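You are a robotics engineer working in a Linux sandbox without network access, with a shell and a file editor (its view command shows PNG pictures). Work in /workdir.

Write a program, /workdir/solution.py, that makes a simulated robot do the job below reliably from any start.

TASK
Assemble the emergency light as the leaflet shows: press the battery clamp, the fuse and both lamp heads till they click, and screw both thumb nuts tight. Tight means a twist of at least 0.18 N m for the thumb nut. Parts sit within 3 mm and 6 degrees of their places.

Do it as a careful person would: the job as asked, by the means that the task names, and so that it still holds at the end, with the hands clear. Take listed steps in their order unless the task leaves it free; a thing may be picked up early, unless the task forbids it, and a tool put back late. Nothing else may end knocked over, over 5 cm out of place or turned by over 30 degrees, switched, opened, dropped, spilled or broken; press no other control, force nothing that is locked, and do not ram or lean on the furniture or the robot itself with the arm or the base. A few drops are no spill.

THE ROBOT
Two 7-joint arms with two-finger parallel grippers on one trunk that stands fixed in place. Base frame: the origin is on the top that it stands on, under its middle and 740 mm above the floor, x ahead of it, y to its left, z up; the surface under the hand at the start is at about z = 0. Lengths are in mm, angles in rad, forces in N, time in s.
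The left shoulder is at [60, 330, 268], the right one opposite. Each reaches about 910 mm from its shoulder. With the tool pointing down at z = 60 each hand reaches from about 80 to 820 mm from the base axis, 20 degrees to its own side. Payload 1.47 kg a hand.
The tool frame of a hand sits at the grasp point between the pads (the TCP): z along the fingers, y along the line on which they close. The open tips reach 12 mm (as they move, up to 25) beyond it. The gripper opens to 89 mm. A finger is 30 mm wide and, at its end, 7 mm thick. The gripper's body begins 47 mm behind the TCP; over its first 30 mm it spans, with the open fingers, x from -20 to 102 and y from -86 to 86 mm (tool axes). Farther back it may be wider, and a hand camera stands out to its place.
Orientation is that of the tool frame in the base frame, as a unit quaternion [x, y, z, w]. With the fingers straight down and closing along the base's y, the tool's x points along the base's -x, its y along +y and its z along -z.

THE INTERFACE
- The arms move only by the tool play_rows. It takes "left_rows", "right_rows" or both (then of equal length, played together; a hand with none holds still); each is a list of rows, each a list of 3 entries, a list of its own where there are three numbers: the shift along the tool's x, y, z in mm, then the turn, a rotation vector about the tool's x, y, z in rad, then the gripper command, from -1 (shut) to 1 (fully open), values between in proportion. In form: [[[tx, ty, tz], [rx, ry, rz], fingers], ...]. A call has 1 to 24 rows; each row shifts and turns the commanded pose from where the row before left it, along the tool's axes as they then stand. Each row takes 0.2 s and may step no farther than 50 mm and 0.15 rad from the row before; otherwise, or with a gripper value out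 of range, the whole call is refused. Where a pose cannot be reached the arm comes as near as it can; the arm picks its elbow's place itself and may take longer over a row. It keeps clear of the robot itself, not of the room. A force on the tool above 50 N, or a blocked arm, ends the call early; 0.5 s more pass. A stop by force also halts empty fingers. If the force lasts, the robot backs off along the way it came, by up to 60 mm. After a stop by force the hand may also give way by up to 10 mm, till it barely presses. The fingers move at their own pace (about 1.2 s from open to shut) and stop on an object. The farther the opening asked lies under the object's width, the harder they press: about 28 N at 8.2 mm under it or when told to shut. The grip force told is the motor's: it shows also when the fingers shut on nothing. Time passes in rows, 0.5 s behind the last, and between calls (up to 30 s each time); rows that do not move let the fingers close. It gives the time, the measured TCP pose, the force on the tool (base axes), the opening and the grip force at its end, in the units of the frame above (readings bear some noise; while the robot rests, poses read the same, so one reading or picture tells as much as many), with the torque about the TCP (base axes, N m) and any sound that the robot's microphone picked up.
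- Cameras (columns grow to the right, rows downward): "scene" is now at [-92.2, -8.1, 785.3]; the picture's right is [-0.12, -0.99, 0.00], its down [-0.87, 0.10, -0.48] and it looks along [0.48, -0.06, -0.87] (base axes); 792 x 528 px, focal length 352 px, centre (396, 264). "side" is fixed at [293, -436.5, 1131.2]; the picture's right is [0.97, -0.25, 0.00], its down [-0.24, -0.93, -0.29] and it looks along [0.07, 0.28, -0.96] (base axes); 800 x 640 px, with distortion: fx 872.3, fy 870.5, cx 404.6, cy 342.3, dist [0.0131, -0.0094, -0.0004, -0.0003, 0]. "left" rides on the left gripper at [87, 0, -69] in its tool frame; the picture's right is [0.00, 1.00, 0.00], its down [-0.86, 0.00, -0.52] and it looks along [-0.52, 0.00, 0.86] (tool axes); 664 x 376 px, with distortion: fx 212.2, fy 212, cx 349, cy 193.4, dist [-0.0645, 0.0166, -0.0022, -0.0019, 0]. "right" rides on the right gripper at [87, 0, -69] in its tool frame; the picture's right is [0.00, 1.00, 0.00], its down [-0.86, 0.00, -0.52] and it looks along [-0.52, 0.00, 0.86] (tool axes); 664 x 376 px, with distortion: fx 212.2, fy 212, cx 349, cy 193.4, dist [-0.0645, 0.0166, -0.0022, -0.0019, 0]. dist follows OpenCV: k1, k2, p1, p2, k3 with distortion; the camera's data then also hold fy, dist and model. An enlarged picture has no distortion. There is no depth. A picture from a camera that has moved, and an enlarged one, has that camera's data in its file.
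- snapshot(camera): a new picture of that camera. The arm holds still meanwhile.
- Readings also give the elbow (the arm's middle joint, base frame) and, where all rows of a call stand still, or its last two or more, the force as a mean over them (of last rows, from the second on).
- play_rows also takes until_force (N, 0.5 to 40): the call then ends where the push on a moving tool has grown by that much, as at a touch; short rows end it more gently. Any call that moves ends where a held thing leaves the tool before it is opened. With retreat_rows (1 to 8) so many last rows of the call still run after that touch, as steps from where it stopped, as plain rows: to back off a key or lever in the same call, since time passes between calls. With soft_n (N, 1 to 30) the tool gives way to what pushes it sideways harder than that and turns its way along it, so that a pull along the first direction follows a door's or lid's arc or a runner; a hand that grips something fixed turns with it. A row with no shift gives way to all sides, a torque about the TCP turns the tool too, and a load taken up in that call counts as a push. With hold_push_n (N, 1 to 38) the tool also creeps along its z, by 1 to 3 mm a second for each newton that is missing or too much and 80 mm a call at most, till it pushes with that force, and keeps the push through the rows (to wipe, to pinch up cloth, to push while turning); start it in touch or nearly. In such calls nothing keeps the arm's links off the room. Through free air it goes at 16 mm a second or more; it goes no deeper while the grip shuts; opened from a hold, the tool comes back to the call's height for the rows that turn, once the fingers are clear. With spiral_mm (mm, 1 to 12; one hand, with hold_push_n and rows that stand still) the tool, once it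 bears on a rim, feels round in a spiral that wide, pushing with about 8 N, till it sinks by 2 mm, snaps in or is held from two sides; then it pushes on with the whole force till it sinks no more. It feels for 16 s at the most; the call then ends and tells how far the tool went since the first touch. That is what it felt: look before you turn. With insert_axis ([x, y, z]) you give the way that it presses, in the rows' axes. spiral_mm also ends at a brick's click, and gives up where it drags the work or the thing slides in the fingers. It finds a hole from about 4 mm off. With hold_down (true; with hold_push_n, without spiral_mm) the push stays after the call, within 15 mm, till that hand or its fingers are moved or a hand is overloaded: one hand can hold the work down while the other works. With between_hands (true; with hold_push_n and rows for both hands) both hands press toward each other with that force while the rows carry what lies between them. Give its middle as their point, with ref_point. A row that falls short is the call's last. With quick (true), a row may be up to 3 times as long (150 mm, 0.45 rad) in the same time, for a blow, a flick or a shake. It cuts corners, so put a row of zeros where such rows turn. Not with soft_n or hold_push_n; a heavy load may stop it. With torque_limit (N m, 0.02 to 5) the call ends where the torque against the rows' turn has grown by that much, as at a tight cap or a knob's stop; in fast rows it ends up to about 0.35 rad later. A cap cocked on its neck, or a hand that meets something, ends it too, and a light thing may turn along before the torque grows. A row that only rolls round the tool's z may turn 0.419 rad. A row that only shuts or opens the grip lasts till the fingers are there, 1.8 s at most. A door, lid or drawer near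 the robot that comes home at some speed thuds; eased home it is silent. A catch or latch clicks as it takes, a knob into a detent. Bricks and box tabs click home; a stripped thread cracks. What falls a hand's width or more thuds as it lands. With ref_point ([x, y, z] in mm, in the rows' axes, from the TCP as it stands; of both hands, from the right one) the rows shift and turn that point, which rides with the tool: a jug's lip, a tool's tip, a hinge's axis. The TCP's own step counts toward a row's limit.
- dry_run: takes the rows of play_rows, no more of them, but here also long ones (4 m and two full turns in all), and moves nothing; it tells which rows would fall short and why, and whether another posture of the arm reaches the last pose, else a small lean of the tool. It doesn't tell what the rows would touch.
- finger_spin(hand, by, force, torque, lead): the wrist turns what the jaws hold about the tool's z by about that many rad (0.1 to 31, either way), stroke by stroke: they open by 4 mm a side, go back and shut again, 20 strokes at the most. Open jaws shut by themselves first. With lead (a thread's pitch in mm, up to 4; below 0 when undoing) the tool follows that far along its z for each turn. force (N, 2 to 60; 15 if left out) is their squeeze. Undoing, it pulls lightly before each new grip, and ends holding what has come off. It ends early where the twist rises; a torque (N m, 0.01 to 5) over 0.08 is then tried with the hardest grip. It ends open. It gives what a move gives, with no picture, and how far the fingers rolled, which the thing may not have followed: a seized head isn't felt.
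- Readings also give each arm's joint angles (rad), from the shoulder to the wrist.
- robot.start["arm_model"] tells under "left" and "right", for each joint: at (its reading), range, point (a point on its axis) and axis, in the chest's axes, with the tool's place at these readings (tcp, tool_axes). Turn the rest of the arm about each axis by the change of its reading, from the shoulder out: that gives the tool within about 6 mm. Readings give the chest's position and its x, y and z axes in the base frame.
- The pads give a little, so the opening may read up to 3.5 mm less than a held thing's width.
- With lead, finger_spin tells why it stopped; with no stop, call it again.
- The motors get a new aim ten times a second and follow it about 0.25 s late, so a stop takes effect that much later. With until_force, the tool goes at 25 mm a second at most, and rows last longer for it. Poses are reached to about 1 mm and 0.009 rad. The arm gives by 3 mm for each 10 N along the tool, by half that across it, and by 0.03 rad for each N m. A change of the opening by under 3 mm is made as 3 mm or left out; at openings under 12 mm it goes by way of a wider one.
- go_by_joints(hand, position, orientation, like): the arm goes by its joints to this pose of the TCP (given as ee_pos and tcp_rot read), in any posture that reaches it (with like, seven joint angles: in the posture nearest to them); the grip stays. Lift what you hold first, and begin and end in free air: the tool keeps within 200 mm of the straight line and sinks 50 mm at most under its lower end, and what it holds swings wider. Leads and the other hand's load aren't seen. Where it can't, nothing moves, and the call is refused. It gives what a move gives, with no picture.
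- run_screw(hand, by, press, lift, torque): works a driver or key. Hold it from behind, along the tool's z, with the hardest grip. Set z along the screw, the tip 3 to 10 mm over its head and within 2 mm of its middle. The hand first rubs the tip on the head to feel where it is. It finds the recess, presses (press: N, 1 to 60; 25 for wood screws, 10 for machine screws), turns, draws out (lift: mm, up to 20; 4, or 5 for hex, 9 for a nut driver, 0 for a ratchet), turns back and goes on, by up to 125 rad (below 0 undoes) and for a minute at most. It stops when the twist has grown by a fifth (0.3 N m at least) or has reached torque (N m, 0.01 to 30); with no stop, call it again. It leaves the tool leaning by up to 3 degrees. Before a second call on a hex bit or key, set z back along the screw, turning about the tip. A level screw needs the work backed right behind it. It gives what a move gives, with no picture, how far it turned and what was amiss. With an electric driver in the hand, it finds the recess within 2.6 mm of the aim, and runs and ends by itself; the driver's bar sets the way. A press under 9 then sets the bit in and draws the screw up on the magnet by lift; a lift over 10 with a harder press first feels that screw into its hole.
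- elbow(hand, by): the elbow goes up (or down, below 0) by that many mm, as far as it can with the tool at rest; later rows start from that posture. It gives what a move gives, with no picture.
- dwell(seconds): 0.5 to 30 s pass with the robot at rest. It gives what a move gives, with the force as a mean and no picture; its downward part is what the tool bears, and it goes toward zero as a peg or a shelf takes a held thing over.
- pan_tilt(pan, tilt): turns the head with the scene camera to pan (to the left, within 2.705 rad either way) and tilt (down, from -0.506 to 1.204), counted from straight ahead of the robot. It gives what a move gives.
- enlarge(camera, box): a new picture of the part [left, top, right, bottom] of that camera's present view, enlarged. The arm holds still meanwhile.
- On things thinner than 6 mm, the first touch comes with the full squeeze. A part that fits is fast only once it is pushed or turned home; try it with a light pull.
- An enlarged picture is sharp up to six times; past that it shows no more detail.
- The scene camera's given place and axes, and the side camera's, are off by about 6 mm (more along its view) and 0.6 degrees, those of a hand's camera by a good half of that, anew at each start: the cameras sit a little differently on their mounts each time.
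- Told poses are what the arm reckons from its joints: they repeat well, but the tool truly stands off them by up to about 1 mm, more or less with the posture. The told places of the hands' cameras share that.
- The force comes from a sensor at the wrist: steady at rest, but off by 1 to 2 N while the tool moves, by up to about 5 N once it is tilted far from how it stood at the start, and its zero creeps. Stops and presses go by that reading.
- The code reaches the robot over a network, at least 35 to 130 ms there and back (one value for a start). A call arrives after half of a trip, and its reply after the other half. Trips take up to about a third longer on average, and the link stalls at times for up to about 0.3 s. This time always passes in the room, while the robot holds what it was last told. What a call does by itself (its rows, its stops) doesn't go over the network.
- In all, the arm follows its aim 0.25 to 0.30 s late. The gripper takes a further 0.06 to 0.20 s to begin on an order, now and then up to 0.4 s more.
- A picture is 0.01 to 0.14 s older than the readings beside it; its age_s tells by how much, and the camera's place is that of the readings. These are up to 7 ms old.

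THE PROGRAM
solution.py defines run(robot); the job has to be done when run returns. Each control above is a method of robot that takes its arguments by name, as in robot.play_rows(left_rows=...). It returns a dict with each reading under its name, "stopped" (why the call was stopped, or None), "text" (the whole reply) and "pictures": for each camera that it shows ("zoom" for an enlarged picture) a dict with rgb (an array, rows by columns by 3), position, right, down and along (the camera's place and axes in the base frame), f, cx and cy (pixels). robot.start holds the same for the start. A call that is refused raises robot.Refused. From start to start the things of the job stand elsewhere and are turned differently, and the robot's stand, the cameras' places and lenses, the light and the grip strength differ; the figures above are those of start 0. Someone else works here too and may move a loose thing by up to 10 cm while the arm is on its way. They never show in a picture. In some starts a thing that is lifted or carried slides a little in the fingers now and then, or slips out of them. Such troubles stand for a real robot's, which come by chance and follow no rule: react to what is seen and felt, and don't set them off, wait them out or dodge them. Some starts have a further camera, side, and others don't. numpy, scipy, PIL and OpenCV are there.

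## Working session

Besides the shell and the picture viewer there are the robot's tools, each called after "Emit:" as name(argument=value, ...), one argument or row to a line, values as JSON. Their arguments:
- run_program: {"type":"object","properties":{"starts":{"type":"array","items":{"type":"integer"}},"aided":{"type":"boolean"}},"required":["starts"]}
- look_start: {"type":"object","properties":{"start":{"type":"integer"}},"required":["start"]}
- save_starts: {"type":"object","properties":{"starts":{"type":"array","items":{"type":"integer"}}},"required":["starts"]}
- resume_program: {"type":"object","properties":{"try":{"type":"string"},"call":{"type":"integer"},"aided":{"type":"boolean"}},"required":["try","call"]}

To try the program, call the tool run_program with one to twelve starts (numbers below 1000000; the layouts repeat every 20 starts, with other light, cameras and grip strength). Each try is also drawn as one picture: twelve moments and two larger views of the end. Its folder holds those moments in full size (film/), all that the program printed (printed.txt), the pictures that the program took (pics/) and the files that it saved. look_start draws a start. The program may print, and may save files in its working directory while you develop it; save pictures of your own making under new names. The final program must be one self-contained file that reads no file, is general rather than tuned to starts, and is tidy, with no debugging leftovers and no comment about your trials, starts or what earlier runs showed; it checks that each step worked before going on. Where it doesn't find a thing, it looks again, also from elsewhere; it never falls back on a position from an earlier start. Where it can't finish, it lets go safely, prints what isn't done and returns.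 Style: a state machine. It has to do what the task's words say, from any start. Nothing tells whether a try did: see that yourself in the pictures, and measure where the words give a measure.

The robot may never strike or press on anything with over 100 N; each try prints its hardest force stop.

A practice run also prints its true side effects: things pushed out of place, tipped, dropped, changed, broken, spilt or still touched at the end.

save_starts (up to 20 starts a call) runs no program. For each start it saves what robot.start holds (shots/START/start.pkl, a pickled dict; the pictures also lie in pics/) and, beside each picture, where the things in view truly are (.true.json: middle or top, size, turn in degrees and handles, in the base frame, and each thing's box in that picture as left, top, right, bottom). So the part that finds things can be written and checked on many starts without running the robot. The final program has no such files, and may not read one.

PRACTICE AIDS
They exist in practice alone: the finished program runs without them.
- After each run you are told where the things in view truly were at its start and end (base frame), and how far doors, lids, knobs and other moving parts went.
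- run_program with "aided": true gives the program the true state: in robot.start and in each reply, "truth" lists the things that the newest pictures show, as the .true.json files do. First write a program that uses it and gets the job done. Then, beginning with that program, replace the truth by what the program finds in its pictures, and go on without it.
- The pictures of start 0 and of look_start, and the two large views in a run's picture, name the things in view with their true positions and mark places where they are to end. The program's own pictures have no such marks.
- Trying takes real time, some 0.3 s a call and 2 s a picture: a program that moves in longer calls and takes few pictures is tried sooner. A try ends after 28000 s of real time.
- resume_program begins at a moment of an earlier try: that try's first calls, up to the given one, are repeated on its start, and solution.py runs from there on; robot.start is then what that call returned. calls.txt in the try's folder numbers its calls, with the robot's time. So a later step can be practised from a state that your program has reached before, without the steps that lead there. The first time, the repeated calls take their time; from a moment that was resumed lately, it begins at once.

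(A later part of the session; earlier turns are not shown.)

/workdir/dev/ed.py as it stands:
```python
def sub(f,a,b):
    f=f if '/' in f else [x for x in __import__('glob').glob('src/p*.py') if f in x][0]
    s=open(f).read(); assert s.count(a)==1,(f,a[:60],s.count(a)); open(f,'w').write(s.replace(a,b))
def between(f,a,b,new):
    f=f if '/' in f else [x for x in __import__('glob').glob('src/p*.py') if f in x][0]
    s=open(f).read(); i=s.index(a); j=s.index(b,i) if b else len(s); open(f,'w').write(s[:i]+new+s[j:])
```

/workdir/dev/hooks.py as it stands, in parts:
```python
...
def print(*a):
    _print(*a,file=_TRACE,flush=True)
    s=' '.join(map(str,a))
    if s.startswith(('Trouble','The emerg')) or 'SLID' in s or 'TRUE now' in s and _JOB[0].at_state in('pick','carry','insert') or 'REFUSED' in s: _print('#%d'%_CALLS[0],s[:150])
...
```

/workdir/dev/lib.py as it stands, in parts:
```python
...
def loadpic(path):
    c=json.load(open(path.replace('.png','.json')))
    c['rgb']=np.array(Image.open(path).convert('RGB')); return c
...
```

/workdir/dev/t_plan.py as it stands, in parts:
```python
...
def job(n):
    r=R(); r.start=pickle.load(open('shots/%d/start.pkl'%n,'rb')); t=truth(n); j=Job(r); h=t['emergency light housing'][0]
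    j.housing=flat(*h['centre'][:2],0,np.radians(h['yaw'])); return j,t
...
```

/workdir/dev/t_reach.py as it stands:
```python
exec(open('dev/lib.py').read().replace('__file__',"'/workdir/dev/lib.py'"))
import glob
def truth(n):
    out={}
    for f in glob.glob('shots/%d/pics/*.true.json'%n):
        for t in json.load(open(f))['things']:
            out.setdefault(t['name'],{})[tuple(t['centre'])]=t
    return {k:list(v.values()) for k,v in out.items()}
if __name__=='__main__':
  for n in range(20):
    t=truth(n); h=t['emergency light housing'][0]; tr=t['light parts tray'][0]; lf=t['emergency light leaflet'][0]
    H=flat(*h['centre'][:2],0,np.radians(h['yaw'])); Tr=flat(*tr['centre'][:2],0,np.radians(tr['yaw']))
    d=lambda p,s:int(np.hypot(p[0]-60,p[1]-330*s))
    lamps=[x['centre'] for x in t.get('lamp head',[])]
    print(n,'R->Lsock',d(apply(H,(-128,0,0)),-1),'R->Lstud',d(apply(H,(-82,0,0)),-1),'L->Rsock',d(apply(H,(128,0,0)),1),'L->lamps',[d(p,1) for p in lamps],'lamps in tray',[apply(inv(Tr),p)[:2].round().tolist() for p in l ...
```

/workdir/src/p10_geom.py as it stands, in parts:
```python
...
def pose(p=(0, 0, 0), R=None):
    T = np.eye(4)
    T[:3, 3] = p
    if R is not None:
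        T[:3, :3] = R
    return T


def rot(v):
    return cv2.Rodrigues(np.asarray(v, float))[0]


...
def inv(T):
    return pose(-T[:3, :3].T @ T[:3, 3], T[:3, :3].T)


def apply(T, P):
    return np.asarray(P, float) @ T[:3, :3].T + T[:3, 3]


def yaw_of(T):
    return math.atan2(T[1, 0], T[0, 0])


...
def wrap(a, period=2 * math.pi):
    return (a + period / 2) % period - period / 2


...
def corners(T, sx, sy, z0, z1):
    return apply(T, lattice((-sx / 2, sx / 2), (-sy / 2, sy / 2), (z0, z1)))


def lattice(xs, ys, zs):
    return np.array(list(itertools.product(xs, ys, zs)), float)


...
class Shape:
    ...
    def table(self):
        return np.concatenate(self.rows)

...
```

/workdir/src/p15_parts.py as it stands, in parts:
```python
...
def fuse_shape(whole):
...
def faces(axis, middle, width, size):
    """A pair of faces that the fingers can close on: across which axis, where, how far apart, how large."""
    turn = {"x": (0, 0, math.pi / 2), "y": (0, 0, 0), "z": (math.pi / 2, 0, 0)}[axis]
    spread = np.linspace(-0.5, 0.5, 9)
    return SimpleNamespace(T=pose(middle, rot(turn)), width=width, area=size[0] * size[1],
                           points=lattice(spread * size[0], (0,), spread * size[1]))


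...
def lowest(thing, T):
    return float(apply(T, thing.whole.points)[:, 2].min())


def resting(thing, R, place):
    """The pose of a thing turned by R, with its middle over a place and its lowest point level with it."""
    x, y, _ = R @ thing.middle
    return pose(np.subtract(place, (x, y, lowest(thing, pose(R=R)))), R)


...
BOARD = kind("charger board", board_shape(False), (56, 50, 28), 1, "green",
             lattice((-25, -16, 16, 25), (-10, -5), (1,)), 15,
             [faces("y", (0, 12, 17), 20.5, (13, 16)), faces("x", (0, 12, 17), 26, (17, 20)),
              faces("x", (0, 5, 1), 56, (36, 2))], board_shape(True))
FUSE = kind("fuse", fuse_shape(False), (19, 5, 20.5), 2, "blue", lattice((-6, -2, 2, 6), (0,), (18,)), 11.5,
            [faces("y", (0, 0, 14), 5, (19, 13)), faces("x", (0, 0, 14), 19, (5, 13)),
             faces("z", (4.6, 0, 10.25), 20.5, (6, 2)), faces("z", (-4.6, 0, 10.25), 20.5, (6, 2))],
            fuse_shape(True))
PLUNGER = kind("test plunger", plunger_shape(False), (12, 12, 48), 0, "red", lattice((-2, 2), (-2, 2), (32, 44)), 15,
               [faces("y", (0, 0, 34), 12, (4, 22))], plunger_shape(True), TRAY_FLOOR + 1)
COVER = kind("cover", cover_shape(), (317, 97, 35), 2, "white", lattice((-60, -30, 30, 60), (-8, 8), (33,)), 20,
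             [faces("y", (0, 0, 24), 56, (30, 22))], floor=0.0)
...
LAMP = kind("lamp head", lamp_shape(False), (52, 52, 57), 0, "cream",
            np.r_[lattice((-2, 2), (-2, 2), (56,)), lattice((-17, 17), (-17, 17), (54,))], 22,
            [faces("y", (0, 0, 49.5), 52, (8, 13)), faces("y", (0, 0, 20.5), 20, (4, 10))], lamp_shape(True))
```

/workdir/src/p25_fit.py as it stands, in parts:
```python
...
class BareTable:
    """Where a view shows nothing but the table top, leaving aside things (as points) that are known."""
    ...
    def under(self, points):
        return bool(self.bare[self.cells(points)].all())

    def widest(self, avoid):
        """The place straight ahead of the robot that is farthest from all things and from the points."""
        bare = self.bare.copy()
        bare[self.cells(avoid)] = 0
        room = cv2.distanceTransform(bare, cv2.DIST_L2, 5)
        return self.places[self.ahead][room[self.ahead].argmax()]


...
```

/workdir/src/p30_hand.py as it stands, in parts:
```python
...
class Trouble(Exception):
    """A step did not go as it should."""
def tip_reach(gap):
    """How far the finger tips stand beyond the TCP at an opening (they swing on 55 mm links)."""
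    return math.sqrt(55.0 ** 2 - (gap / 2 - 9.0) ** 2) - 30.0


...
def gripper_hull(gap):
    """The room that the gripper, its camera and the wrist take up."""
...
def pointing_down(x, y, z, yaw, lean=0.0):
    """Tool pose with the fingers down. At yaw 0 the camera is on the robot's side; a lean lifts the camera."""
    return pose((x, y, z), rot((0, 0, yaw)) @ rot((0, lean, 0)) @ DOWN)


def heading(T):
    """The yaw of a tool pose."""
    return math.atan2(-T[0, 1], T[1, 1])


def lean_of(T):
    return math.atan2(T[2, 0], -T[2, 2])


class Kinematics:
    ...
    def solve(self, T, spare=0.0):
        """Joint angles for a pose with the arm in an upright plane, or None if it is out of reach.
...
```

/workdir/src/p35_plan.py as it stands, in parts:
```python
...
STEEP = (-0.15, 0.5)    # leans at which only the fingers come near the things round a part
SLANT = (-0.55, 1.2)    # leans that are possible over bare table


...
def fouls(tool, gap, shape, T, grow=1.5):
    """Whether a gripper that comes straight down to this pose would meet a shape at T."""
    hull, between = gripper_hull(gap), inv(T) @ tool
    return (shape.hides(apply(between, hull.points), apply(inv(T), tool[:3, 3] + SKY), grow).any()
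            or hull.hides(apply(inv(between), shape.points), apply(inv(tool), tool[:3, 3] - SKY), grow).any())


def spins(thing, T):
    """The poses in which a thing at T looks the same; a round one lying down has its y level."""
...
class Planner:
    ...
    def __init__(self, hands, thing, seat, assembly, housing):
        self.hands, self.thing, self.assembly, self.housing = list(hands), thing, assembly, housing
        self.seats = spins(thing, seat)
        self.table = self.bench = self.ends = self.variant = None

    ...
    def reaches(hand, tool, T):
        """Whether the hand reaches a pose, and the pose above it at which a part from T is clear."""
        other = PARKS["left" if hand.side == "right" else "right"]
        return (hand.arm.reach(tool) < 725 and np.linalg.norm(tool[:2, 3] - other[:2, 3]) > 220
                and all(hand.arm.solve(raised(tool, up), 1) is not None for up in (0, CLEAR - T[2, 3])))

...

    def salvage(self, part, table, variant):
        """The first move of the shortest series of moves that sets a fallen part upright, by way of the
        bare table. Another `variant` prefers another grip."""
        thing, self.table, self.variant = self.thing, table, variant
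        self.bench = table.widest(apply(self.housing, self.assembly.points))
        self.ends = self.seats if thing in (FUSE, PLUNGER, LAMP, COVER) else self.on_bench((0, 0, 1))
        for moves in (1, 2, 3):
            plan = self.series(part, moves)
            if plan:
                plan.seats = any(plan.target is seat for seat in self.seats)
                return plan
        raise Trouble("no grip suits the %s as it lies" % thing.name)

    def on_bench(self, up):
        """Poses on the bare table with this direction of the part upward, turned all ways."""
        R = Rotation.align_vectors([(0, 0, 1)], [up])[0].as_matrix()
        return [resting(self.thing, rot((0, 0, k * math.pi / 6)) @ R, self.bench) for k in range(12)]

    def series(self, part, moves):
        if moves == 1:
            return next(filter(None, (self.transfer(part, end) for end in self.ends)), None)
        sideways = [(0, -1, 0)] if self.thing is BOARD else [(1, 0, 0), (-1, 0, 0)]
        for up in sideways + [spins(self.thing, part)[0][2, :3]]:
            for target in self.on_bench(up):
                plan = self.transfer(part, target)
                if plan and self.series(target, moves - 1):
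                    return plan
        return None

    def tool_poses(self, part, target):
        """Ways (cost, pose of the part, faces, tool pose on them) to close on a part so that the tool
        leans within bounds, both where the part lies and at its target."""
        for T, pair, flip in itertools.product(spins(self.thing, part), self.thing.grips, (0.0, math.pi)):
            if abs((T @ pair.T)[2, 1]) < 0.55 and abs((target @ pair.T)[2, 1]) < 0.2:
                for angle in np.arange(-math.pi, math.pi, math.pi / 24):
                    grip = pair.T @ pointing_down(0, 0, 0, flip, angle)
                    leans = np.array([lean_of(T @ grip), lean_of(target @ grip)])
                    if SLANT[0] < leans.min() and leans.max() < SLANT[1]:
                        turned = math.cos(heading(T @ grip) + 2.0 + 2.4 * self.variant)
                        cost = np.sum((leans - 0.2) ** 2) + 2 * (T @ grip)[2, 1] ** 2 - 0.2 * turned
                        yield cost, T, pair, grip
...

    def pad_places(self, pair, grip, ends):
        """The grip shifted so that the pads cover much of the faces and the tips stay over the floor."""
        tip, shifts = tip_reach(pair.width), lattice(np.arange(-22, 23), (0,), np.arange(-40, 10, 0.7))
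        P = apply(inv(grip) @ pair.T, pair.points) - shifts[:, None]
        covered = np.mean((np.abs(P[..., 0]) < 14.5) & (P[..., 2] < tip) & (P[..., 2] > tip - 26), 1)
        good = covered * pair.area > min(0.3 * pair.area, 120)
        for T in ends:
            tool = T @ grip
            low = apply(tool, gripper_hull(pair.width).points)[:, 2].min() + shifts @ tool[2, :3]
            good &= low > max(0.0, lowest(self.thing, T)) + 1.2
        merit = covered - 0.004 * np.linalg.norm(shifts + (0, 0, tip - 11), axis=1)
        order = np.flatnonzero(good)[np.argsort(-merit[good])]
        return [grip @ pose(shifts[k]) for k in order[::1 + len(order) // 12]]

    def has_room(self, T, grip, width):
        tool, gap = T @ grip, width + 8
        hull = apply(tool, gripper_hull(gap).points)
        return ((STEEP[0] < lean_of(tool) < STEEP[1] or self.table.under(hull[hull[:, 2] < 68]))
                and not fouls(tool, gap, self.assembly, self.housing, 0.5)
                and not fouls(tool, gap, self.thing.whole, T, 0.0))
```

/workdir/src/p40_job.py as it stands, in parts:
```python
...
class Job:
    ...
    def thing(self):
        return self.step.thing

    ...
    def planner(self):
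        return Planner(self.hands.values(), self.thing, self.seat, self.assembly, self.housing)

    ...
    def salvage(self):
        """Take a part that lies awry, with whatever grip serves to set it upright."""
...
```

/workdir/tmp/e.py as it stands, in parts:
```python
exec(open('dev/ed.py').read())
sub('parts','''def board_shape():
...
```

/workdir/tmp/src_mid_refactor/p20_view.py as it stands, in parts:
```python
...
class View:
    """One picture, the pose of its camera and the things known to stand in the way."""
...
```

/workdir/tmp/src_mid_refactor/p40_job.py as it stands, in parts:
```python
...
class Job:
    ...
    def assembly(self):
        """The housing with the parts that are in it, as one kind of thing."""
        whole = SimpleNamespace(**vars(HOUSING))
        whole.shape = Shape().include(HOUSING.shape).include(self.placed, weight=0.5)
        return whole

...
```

View /workdir/tmp/s.jpg

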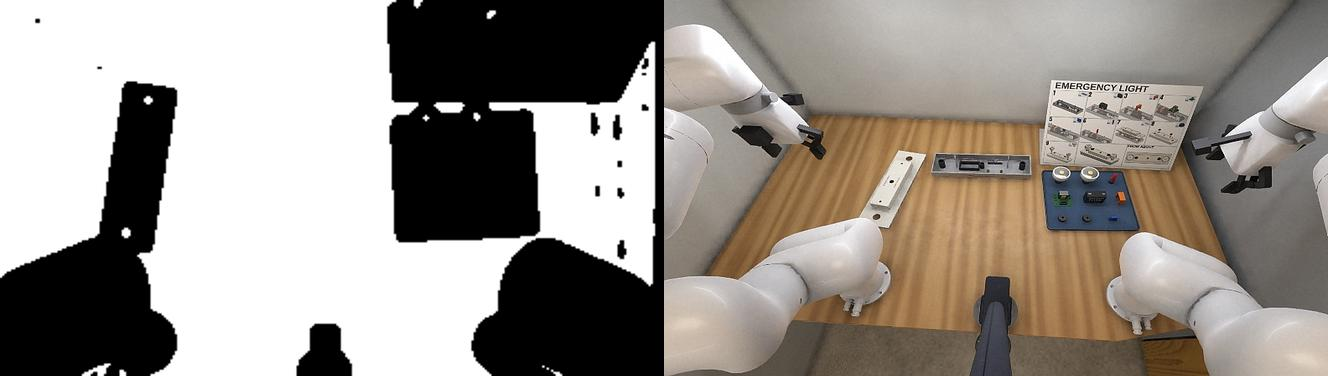

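```bash
cd /workdir && python3 - <<'EOF'
exec(open('dev/ed.py').read())
between('plan','    def salvage(self, part, table, variant):','    def pad_places(','''    def salvage(self, part, table, variant):
        """The first of the moves that set a fallen part upright: at once, by way of its side, or after it
        was laid on the bare table where a leaning tool has room. Another `variant` prefers another grip."""
        self.table, self.variant = table, variant
        self.bench = table.widest(apply(self.housing, self.assembly.points))
        moved = self.transfers(part, self.on_bench(spins(self.thing, part)[0][2, :3]))
        plan = self.advance(part) or next((plan for plan in moved if self.advance(plan.target)), None)
        if plan is None:
            raise Trouble("no grip suits the %s as it lies" % self.thing.name)
        return plan

    def advance(self, part):
        """A plan that sets the part upright, or else on its side such that the next move can."""
        ends = self.seats if self.thing in (FUSE, PLUNGER, LAMP, COVER) else self.on_bench((0, 0, 1))
        sides = [(0, -1, -0.2)] if self.thing is BOARD else [(1, 0, 0)]
        halfway = (plan for up in sides for plan in self.transfers(part, self.on_bench(up))
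                   if any(self.transfers(plan.target, ends)))
        return next(itertools.chain(self.transfers(part, ends), halfway), None)

    def on_bench(self, up):
        """Poses on the bare table with this direction of the part upward, turned all ways."""
        R = Rotation.align_vectors([(0, 0, 1)], [up])[0].as_matrix()
        return [resting(self.thing, rot((0, 0, k * math.pi / 6)) @ R, self.bench) for k in range(12)]

    def transfers(self, part, targets):
        """Plans that bring the part in one move to targets that all have the same side up: one a target."""
        done = set()
        for _, T, pair, grip in sorted(self.closings(part, targets[0]), key=lambda way: way[0]):
            grips = [G for G in self.pad_places(pair, grip, (T, targets[0])) if self.has_room(T, G, pair.width)]
            for hand in (hand for hand in self.hands if grips and self.reaches(hand, T @ grips[0], T)):
                for k, target in enumerate(targets):
                    G = next((G for G in grips if k not in done and self.has_room(target, G, pair.width)), None)
                    if G is not None and self.reaches(hand, target @ G, target):
                        done.add(k)
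                        yield SimpleNamespace(hand=hand, part=T, grip=G, width=pair.width, target=target,
                                              seats=targets is self.seats)

    def closings(self, part, target):
        """Ways (cost, pose of the part, faces, grip) to close on a part so that the tool leans within
        bounds, both where the part lies and at its target."""
        for T, pair, flip in itertools.product(spins(self.thing, part), self.thing.grips, (0.0, math.pi)):
            square = pair.T @ pointing_down(0, 0, 0, flip)
            askew, now, then = abs((T @ square)[2, 1]), lean_of(T @ square), lean_of(target @ square)
            change = wrap(then - now)
            least, most = SLANT[0] - min(0, change), SLANT[1] - max(0, change)
            if askew < 0.55 and abs((target @ square)[2, 1]) < 0.2 and least < most:
                count = math.ceil((most - least) / 0.1)
                for lean in least + (most - least) * (np.arange(count) + 0.5) / count:
                    grip = pair.T @ pointing_down(0, 0, 0, flip, lean - now)
                    handy = math.cos(heading(T @ grip) + 2.0 + 2.4 * self.variant)
                    yield (lean - 0.1) ** 2 + (lean + change) ** 2 / 2 + 2 * askew ** 2 - handy / 8, T, pair, grip

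''')
sub('plan','''        sides = [(0, -1, -0.2)] if self.thing is BOARD else [(1, 0, 0)]
        halfway = (plan for up in sides for plan in self.transfers(part, self.on_bench(up))
                   if any(self.transfers(plan.target, ends)))
''','''        sides = self.on_bench((0, -1, -0.2) if self.thing is BOARD else (1, 0, 0))
        halfway = (plan for plan in self.transfers(part, sides) if any(self.transfers(plan.target, ends)))
''')
sub('plan','self.table = self.bench = self.ends = self.variant = None','self.table = self.bench = self.variant = None')
EOF
(timeout 400 python3 dev/t_salv.py 0 1 2 > tmp/a.txt & timeout 400 python3 dev/t_salv.py 3 4 5 6 8 > tmp/b.txt; wait; cat tmp/a.txt tmp/b.txt)
```

```text
battery (1, 0, 0)
     right w 24 pick lean 0.08 head -2.4 put lean 0.08 head 3.1 up [1. 0. 0.] at [286. 108.  28.]  tips [-10.8   0.   21.1] 1s
     right w 24 pick lean -0.42 head -0.0 put lean 1.16 head -0.0 up [0. 0. 1.] at [264. 108.  -0.]  tips [-10.7   0.   19.5] 0s
battery (0, 1, 0)
     right w 56 pick lean 0.08 head -0.9 put lean 0.08 head -1.6 up [0. 1. 0.] at [264. 130.  12.]  tips [-0.  -8.9 21.3] 1s
     right w 56 pick lean -0.42 head 1.6 put lean 1.16 head 2.1 up [0. 0. 1.] at [264. 108.  -0.]  tips [-0.  -4.5 18.9] 1s
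battery (0, 0, -1)
     right w 24 pick lean 0.08 head -2.4 put lean 0.08 head -3.1 up [ 0.  0. -1.] at [264. 108.  45.]  tips [-0.9  0.  32.8] 1s
     right w 24 pick lean -0.42 head -3.1 put lean 1.16 head -0.0 up [1. 0. 0.] at [286. 108.  28.]  tips [-2.5  0.  32.7] 1s
     right w 24 pick lean -0.42 head -0.0 put lean 1.16 head -0.0 up [0. 0. 1.] at [264. 108.  -0.]  tips [-10.7   0.   19.5] 0s
battery clamp (1, 0, 0)
     right w 33 pick lean 0.08 head -2.4 put lean 0.08 head 3.1 up [1. 0. 0.] at [280. 108.   8.]  tips [-5.5  0.  20.6] 1s
     right w 33 pick lean -0.42 head -0.0 put lean 1.16 head -0.0 up [0. 0. 1.] at [264. 108.  -0.]  tips [-0.1  0.  23.2] 0s
battery clamp (0, 1, 0)
     right w 16 pick lean 0.08 head -0.9 put lean 0.08 head -1.6 up [0. 1. 0.] at [264. 124.  16.]  tips [-0.  -9.5 24.2] 1s
     right w 16 pick lean -0.42 head 1.6 put lean 1.16 head 2.1 up [0. 0. 1.] at [264. 108.  -0.]  tips [-0.  -9.  16.7] 1s
battery clamp (0, 0, -1)
     right w 33 pick lean 0.08 head -2.4 put lean 0.08 head -3.1 up [ 0.  0. -1.] at [264. 108.  31.]  tips [-4.7  0.  28.9] 1s
     right w 33 pick lean -0.42 head -3.1 put lean 1.16 head 2.1 up [1. 0. 0.] at [256. 122.   8.]  tips [ 7.4  0.  24.1] 1s
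     right w 33 pick lean 1.07 head -1.0 put lean -0.51 head 3.1 up [0. 0. 1.] at [264. 108.  -0.]  tips [ 6.8 -0.   8.6] 0s
charger board (0.3, 0.4, 0.86)
     right w 26 pick lean 0.21 head -0.9 put lean -0.22 head -1.6 up [0. 0. 1.] at [264. 108.   0.]  tips [-0.  10.1 17.9] 0s
charger board (0, 0, -1)
     no grip suits the charger board as it lies 52s
charger board (0, 0.37, -0.93)
     no grip suits the charger board as it lies 6s
charger board (0, -0.99, -0.14)
     right w 26 pick lean 0.08 head -0.9 put lean 0.08 head -1.6 up [ 0.   -0.99 -0.14] at [264.  94.  25.]  tips [ 0.  15.5 34.2] 6s
     right w 26 pick lean -0.53 head -1.6 put lean 1.18 head -1.0 up [0. 0. 1.] at [264. 108.   0.]  tips [ 0.  13.1 20.9] 0s
```

```bash
cd /workdir && cat > tmp/t.py <<'EOF'
exec(open('dev/t_plan.py').read().split("if __name__ ==")[0])
n=13
v=View(loadpic(sorted(glob.glob('runs/009_start%d/pics/*scene.png'%n))[1]))
def probe(k,up,to):
    j,t=job(n)
    for _ in range(k): advance(j)
    th=j.thing; p=j.planner(); p.variant=0
    p.table=BareTable(v,[corners(j.housing,317,97,0,74)]); p.bench=p.table.widest(apply(j.housing,j.assembly.points))
    T=p.on_bench(up)[3]; targets=p.seats if to is None else p.on_bench(to)
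    print(th.name,up,to)
    for c,T,pair,grip in sorted(p.closings(T,targets[0]),key=lambda w:w[0]):
        G=p.pad_places(pair,grip,(T,targets[0]))
        def why(T,g):
            tool=T@g; gap=pair.width+8; hull=apply(tool,gripper_hull(gap).points)
            return ('t' if not(STEEP[0]<lean_of(tool)<STEEP[1] or p.table.under(hull[hull[:,2]<68])) else '')+('a' if fouls(tool,gap,j.assembly,j.housing,.5) else '')+('o' if fouls(tool,gap,th.whole,T,0) else '') or '+'
        print('  w',pair.width,'%.2f %.2f'%(lean_of(T@grip),lean_of(targets[0]@grip)),[why(T,g) for g in G],[[why(t,g) for g in G] for t in targets[:2]] )
probe(3,(1,0,0),None); probe(3,(0,1,0),(1,0,0)); probe(2,(0,0,-1),(0,-1,-.2));probe(2,(0,-1,-.2),(0,0,1))
EOF
python3 tmp/t.py 2>&1 | sed "s/'//g; s/, / /g"
```

```text
fuse (1 0 0) None
  w 5 1.07 -0.51 [+ + + + + + + + + + + +] [[ta ta ta ta ta ta ta ta ta ta ta ta] [a a a a a a a a a a a a]]
  w 5 1.07 -0.51 [+ + + + + + + + + + + +] [[a a a a a a a a a a a a] [ta ta ta ta ta ta ta ta ta ta ta ta]]
  w 5 -0.42 1.16 [+ + + + + + + + + + +] [[ta ta ta ta ta ta ta ta ta ta ta] [a a a a a a a a a a a]]
  w 5 -0.42 1.16 [+ + + + + + + + + + +] [[a a a a a a a a a a a] [ta ta ta ta ta ta ta ta ta ta ta]]
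  w 5 -0.51 1.07 [+ + + + + + + + + + +] [[ta ta ta ta ta a ta ta a ta ta] [a a a a a a a a a a a]]
  w 5 -0.51 1.07 [+ + + + + + + + + + +] [[a a a a a a a a a a a] [ta ta ta ta ta a ta ta a ta ta]]
  w 5 1.16 -0.42 [+ + + + + + + + + + +] [[a a a a a a a a a a ta] [a a a a a a a a a a a]]
  w 5 1.16 -0.42 [+ + + + + + + + + + +] [[a a a a a a a a a a a] [a a a a a a a a a a ta]]
fuse (0 1 0) (1 0 0)
  w 20.5 -0.42 1.16 [] [[] []]
  w 20.5 -0.42 1.16 [] [[] []]
  w 20.5 -0.51 1.07 [] [[] []]
  w 20.5 -0.51 1.07 [] [[] []]
  w 20.5 1.07 -0.51 [] [[] []]
  w 20.5 1.07 -0.51 [] [[] []]
  w 20.5 -0.42 1.16 [] [[] []]
  w 20.5 -0.42 1.16 [] [[] []]
  w 20.5 -0.51 1.07 [] [[] []]
  w 20.5 -0.51 1.07 [] [[] []]
  w 20.5 1.16 -0.42 [] [[] []]
  w 20.5 1.16 -0.42 [] [[] []]
  w 20.5 1.07 -0.51 [] [[] []]
  w 20.5 1.07 -0.51 [] [[] []]
  w 20.5 1.16 -0.42 [] [[] []]
  w 20.5 1.16 -0.42 [] [[] []]
charger board (0 0 -1) (0 -1 -0.2)
  w 26 -0.41 0.96 [o o o o o o o o o o o o] [[o o o o o o o o o o o o] [o o o o o o o o o o o o]]
  w 56 -0.41 0.96 [+ + + + + + + + + + + +] [[+ + + + + + + + + + + +] [+ + + + + + + + + + + +]]
  w 26 -0.31 1.06 [o o o o o o o o o o o o] [[o o o o o o o o o o o o] [o o o o o o o o o o o o]]
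  w 56 -0.31 1.06 [+ + + + + + + + + + + +] [[+ + + + + + + + + + + +] [+ + + + + + + + + + + +]]
  w 26 -0.50 0.87 [o o o o o o o o o o] [[o o o o o o o o o o] [o o o o o o o o o o]]
  w 56 -0.50 0.87 [+ + + + + + + + + + + +] [[+ + + + + + + + + + + +] [+ + + + + + + + + + + +]]
  w 26 -0.22 1.15 [o o o o o o o o o o o] [[o o o o o o o o o o o] [o o o o o o o o o o o]]
  w 56 -0.22 1.15 [+ + + + + + + + + + + +] [[+ + + + + + + + + + + +] [t + + + + + + + + + + +]]
  w 26 0.87 -0.50 [o o o o o o o o o o o] [[o o o o o o o o o o o] [o o o o o o o o o o o]]
  w 56 0.87 -0.50 [+ + + + + + + + + + + +] [[+ + + + + + + + + + + +] [+ + + + + + + + + + + +]]
  w 26 0.96 -0.41 [o o o o o o o o o o o o] [[o o o o o o o o o o o o] [o o o o o o o o o o o o]]
  w 56 0.96 -0.41 [+ + + + + + + + + + + +] [[+ + + + + + + + + + + +] [+ + + + + + + + + + + +]]
  w 26 1.06 -0.31 [o o o o o o o o o o o] [[o o o o o o o o o o o] [o o o o o o o o o o o]]
  w 56 1.06 -0.31 [+ + + + + + + + + + + +] [[+ + + + + + + + + + + +] [+ + + + + + + + + + + +]]
  w 26 1.15 -0.22 [o o o o o o o o o o o] [[o o o o o o o o o o o] [o o o o o o o o o o o]]
  w 56 1.15 -0.22 [+ + + + + + + + + a + +] [[+ + + + + + + + + + + +] [+ + + + + + + + + + + +]]
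charger board (0 -1 -0.2) (0 0 1)
```

```bash
cd /workdir && cat > tmp/t.py <<'EOF'
exec(open('dev/t_plan.py').read().split("if __name__ ==")[0])
for n in range(20):
    j,t=job(n); out=''
    for side,hand in j.hands.items():
      for sg in (1,-1):
        d=j.housing[:3,1]*sg; yaw=math.atan2(d[1],d[0]); p=apply(j.housing,(-40,sg*37,60))
        out+='  %s %s '%(side[0],'far ' if d[0]>0 else 'near')+''.join('#' if all(hand.arm.solve(pointing_down(*p[:2],z,yaw,l),1) is not None for z in (60,112)) else '.' for l in (1.2,1.3,1.4,1.5))
        s=apply(j.housing,(41,-16,55)); out+=' '+''.join('#' if hand.arm.solve(pointing_down(*s,yaw,l),1) is not None else '.' for l in (-.2,))
    print(n,np.degrees(yaw_of(j.housing)).round(),out)
EOF
python3 tmp/t.py
```

```text
0 -90.0   r far  .... #  r near #### #  l far  .... #  l near .... #
1 -89.0   r far  .... #  r near ###. #  l far  .... #  l near .... #
2 -70.0   r far  .... #  r near #... #  l far  .... #  l near #... #
3 -96.0   r far  .... #  r near #### #  l far  .... #  l near .... #
4 -96.0   r far  .... #  r near #### #  l far  .... #  l near .... #
5 -83.0   r far  .... #  r near #### #  l far  .... #  l near .... #
6 -94.0   r far  .... #  r near #### #  l far  .... #  l near .... #
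7 -98.0   r far  .... #  r near #### #  l far  .... #  l near .... #
8 -95.0   r far  .... #  r near #### #  l far  .... #  l near .... #
9 -91.0   r far  .... #  r near #### #  l far  .... #  l near .... #
10 -96.0   r far  .... #  r near #### #  l far  .... #  l near .... #
11 -108.0   r far  .... #  r near #### #  l far  .... #  l near #... #
12 -78.0   r far  .... #  r near ##.. #  l far  .... #  l near .... #
13 -88.0   r far  .... #  r near #### #  l far  .... #  l near .... #
14 -103.0   r far  .... #  r near #### #  l far  .... #  l near #... #
15 -94.0   r far  .... #  r near ###. #  l far  .... #  l near .... #
16 -87.0   r far  .... #  r near ###. #  l far  .... #  l near .... #
17 -89.0   r far  .... #  r near #### #  l far  .... #  l near .... #
18 -86.0   r far  .... #  r near #### #  l far  .... #  l near .... #
19 -97.0   r far  .... #  r near #### #  l far  .... #  l near .... #
```

```bash
cd /workdir && python3 - <<'EOF'
exec(open('dev/ed.py').read())
sub('parts','''[faces("y", (0, 0, 14), 5, (19, 13)), faces("x", (0, 0, 14), 19, (5, 13)),
             faces("z", (4.6, 0, 10.25), 20.5, (6, 2)), faces("z", (-4.6, 0, 10.25), 20.5, (6, 2))],
            fuse_shape(True))''','''[faces("y", (0, 0, 14), 5, (19, 13)), faces("x", (0, 0, 14), 19, (5, 13))], fuse_shape(True))''')
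sub('plan','''SLANT = (-0.55, 1.2)    # leans that are possible over bare table
''','''SLANT = (-0.6, 1.22)    # leans that are possible over bare table
LEDGE = (-40, -10, 53)  # the end of the battery clamp, from which a fuse can be taken with a nearly level tool
''')
sub('plan','''        self.bench = table.widest(apply(self.housing, self.assembly.points))
''','''        self.bench = table.widest(apply(self.housing, self.assembly.points))
        if self.thing is FUSE:
            self.bench = apply(self.housing, LEDGE * np.array([1, np.sign(self.housing[0, 1]), 1]))
''')
sub('plan','''        return [resting(self.thing, rot((0, 0, k * math.pi / 6)) @ R, self.bench) for k in range(12)]''',
'''        yaws = yaw_of(self.housing) + np.arange(12) * math.pi / 6
        return [resting(self.thing, rot((0, 0, yaw)) @ R, self.bench) for yaw in yaws]''')
sub('plan','''            least, most = SLANT[0] - min(0, change), SLANT[1] - max(0, change)
''','''            least = SLANT[0] - min(0, change)
            most = min(SLANT[1] + 0.25 * (T[2, 3] > 45), SLANT[1] - change)
''')
sub('plan','''            good &= low > max(0.0, lowest(self.thing, T)) + 1.2
''','''            floor = lowest(self.thing, T)
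            good &= low > (max(0.0, floor) + 1.2 if floor < 10 else 8)
''')
sub('plan','''(0, -1, -0.2)''','''(0, -1, -0.15)''')
between('plan','    def pad_places(','    def has_room(','''    def pad_places(self, pair, grip, ends):
        """Shifts of the grip, best first, with which the pads cover much of the faces and clear the floor."""
        tip, shifts = tip_reach(pair.width), lattice(np.arange(-22, 23), (0,), np.arange(-40, 10, 0.7))
        P = apply(inv(grip) @ pair.T, pair.points) - shifts[:, None]
        covered = np.mean((np.abs(P[..., 0]) < 14.5) & (P[..., 2] < tip) & (P[..., 2] > tip - 26), 1)
        good = covered * pair.area > min(0.3 * pair.area, 120)
        for T in ends:
            tool, floor = T @ grip, lowest(self.thing, T)
            low = apply(tool, gripper_hull(pair.width).points)[:, 2].min() + shifts @ tool[2, :3]
            good &= low > (max(0.0, floor) + 1.2 if floor < 10 else 8)
        merit = covered - 0.01 * np.linalg.norm(shifts + (0, 0, tip - 11), axis=1)
        chosen = []
        for k in np.flatnonzero(good)[np.argsort(-merit[good])]:
            if all(math.hypot(*(shifts[k] - other) * (0.35, 0, 1)) > 1 + 0.1 * len(chosen) for other in chosen):
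                chosen.append(shifts[k])
        return [grip @ pose(shift) for shift in chosen]

''')
EOF
(timeout 400 python3 dev/t_salv.py 2 4 5 6 8 > tmp/a.txt & timeout 400 python3 dev/t_salv.py 3 > tmp/b.txt; wait; cat tmp/a.txt tmp/b.txt)
```

```text
charger board (0.3, 0.4, 0.86)
     right w 26 pick lean 0.18 head -0.9 put lean -0.25 head -3.1 up [0. 0. 1.] at [264. 108.   0.]  tips [ 0.  12.9 16.5] 1s
charger board (0, 0, -1)
     right w 56 pick lean 0.02 head -0.9 put lean 0.02 head -3.1 up [ 0.  0. -1.] at [264. 108.  28.]  tips [ 0.   5.2 12. ] 4s
     right w 56 pick lean 0.87 head -3.1 put lean -0.55 head 0.0 up [ 0.   -0.99 -0.15] at [250. 108.  25.]  tips [ 0.  13.4  8.1] 1s
     right w 26 pick lean -0.52 head -3.1 put lean 1.19 head -1.0 up [0. 0. 1.] at [264. 108.   0.]  tips [-0.  11.8 23.5] 1s
charger board (0, 0.37, -0.93)
     right w 56 pick lean 0.02 head -0.9 put lean 0.02 head -3.1 up [ 0.    0.37 -0.93] at [269. 108.  25.]  tips [-0.   0.7 11.1] 2s
     right w 56 pick lean -0.59 head -3.1 put lean 1.21 head -1.0 up [ 0.   -0.99 -0.15] at [271.  96.  25.]  tips [-0. -7. 12.] 1s
     right w 26 pick lean -0.52 head -1.0 put lean 1.19 head -1.0 up [0. 0. 1.] at [264. 108.   0.]  tips [-0.  11.8 23.5] 0s
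charger board (0, -0.99, -0.14)
     right w 26 pick lean 0.03 head -0.9 put lean 0.02 head -3.1 up [ 0.   -0.99 -0.15] at [250. 108.  25.]  tips [ 0.  12.3 29.2] 1s
     right w 26 pick lean -0.52 head -3.1 put lean 1.19 head -1.0 up [0. 0. 1.] at [264. 108.   0.]  tips [-0.  11.8 23.5] 1s
test plunger (1, 0, 0)
     right w 12 pick lean 0.02 head -2.4 put lean 0.02 head 1.6 up [1. 0. 0.] at [265.  84.   6.]  tips [-3.8  0.  33.9] 4s
     right w 12 pick lean -0.56 head -1.5 put lean 1.01 head -1.5 up [0. 0. 1.] at [496.  76.  18.] seat tips [ 3.7  0.  32.8] 3s
cover (0.1, 0.1, 1)
     right w 56 pick lean 0.12 head -2.4 put lean 0.02 head 1.6 up [0. 0. 1.] at [496.  76.  24.] seat tips [ 1.2 -0.  12.3] 1s
thumb nut (0, 0, -1)
     right w 25 pick lean 0.02 head -2.4 put lean 0.02 head 1.6 up [ 0.  0. -1.] at [264. 104.  14.]  tips [-11.1   0.   12.5] 2s
     right w 25 pick lean 1.10 head 0.0 put lean -0.48 head 1.6 up [1. 0. 0.] at [264.  97.  13.]  tips [-4.   0.  -1.3] 1s
     right w 25 pick lean -0.48 head -1.5 put lean 1.10 head -1.0 up [0. 0. 1.] at [264. 104.   0.]  tips [-4.1  0.  14.8] 0s
thumb nut (1, 0, 0)
     right w 25 pick lean 0.02 head -2.4 put lean 0.02 head 1.6 up [1. 0. 0.] at [264.  97.  13.]  tips [-10.8   0.    8.8] 1s
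     right w 25 pick lean -0.48 head -1.5 put lean 1.10 head -1.0 up [0. 0. 1.] at [264. 104.   0.]  tips [-4.1  0.  14.8] 0s
lamp head (0.9, 0, 0.44)
     right w 52 pick lean -0.12 head 0.7 put lean 1.00 head -1.5 up [0. 0. 1.] at [492. 204.  25.] seat tips [-9.3  0.  43.6] 3s
lamp head (0, 0, -1)
     right w 20 pick lean -0.39 head -2.4 put lean 1.18 head 2.7 up [1. 0. 0.] at [239. 117.  26.]  tips [-9.4  0.  17. ] 1s
     right w 52 pick lean -0.48 head 2.7 put lean 1.10 head -1.5 up [0. 0. 1.] at [492. 204.  25.] seat tips [-9.8  0.  44.5] 1s
fuse (0, 1, 0)
     right w 19 pick lean 0.02 head -0.9 put lean 0.02 head -3.1 up [0. 1. 0.] at [495. 116.  56.]  tips [-0. -1. 10.] 1s
     right w 19 pick lean 1.02 head -3.1 put lean -0.55 head 0.0 up [0. 0. 1.] at [481.  34.  18.] seat tips [-0.  -2.9 11.2] 1s
fuse (0, -1, 0)
     right w 19 pick lean 0.02 head -0.9 put lean 0.02 head -0.5 up [ 0. -1.  0.] at [494. 111.  56.]  tips [ 0.  1. 18.] 21s
     right w 19 pick lean -0.39 head -0.5 put lean 1.18 head -3.1 up [0. 0. 1.] at [481.  34.  18.] seat tips [ 0.   4.5 21.9] 2s
fuse (1, 0, 0)
     right w 5 pick lean 0.02 head -2.4 put lean 0.02 head 2.7 up [1. 0. 0.] at [494. 111.  62.]  tips [-7.7  0.  13.8] 16s
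     right w 5 pick lean 1.02 head 2.7 put lean -0.55 head 1.6 up [0. 0. 1.] at [481.  34.  18.] seat tips [-8.5  0.  19.2] 4s
fuse (0, 0, -1)
     right w 5 pick lean 0.02 head -2.4 put lean 0.02 head 1.6 up [ 0.  0. -1.] at [485. 116.  73.]  tips [-0.1  0.  18.9] 21s
     right w 5 pick lean 1.02 head -1.5 put lean -0.55 head 0.6 up [1. 0. 0.] at [476. 110.  62.]  tips [-7.   0.   5.4] 24s
     left w 5 pick lean 1.42 head 0.6 put lean -0.15 head 1.6 up [0. 0. 1.] at [481.  34.  18.] seat tips [10.9 -0.  12.3] 5s
```

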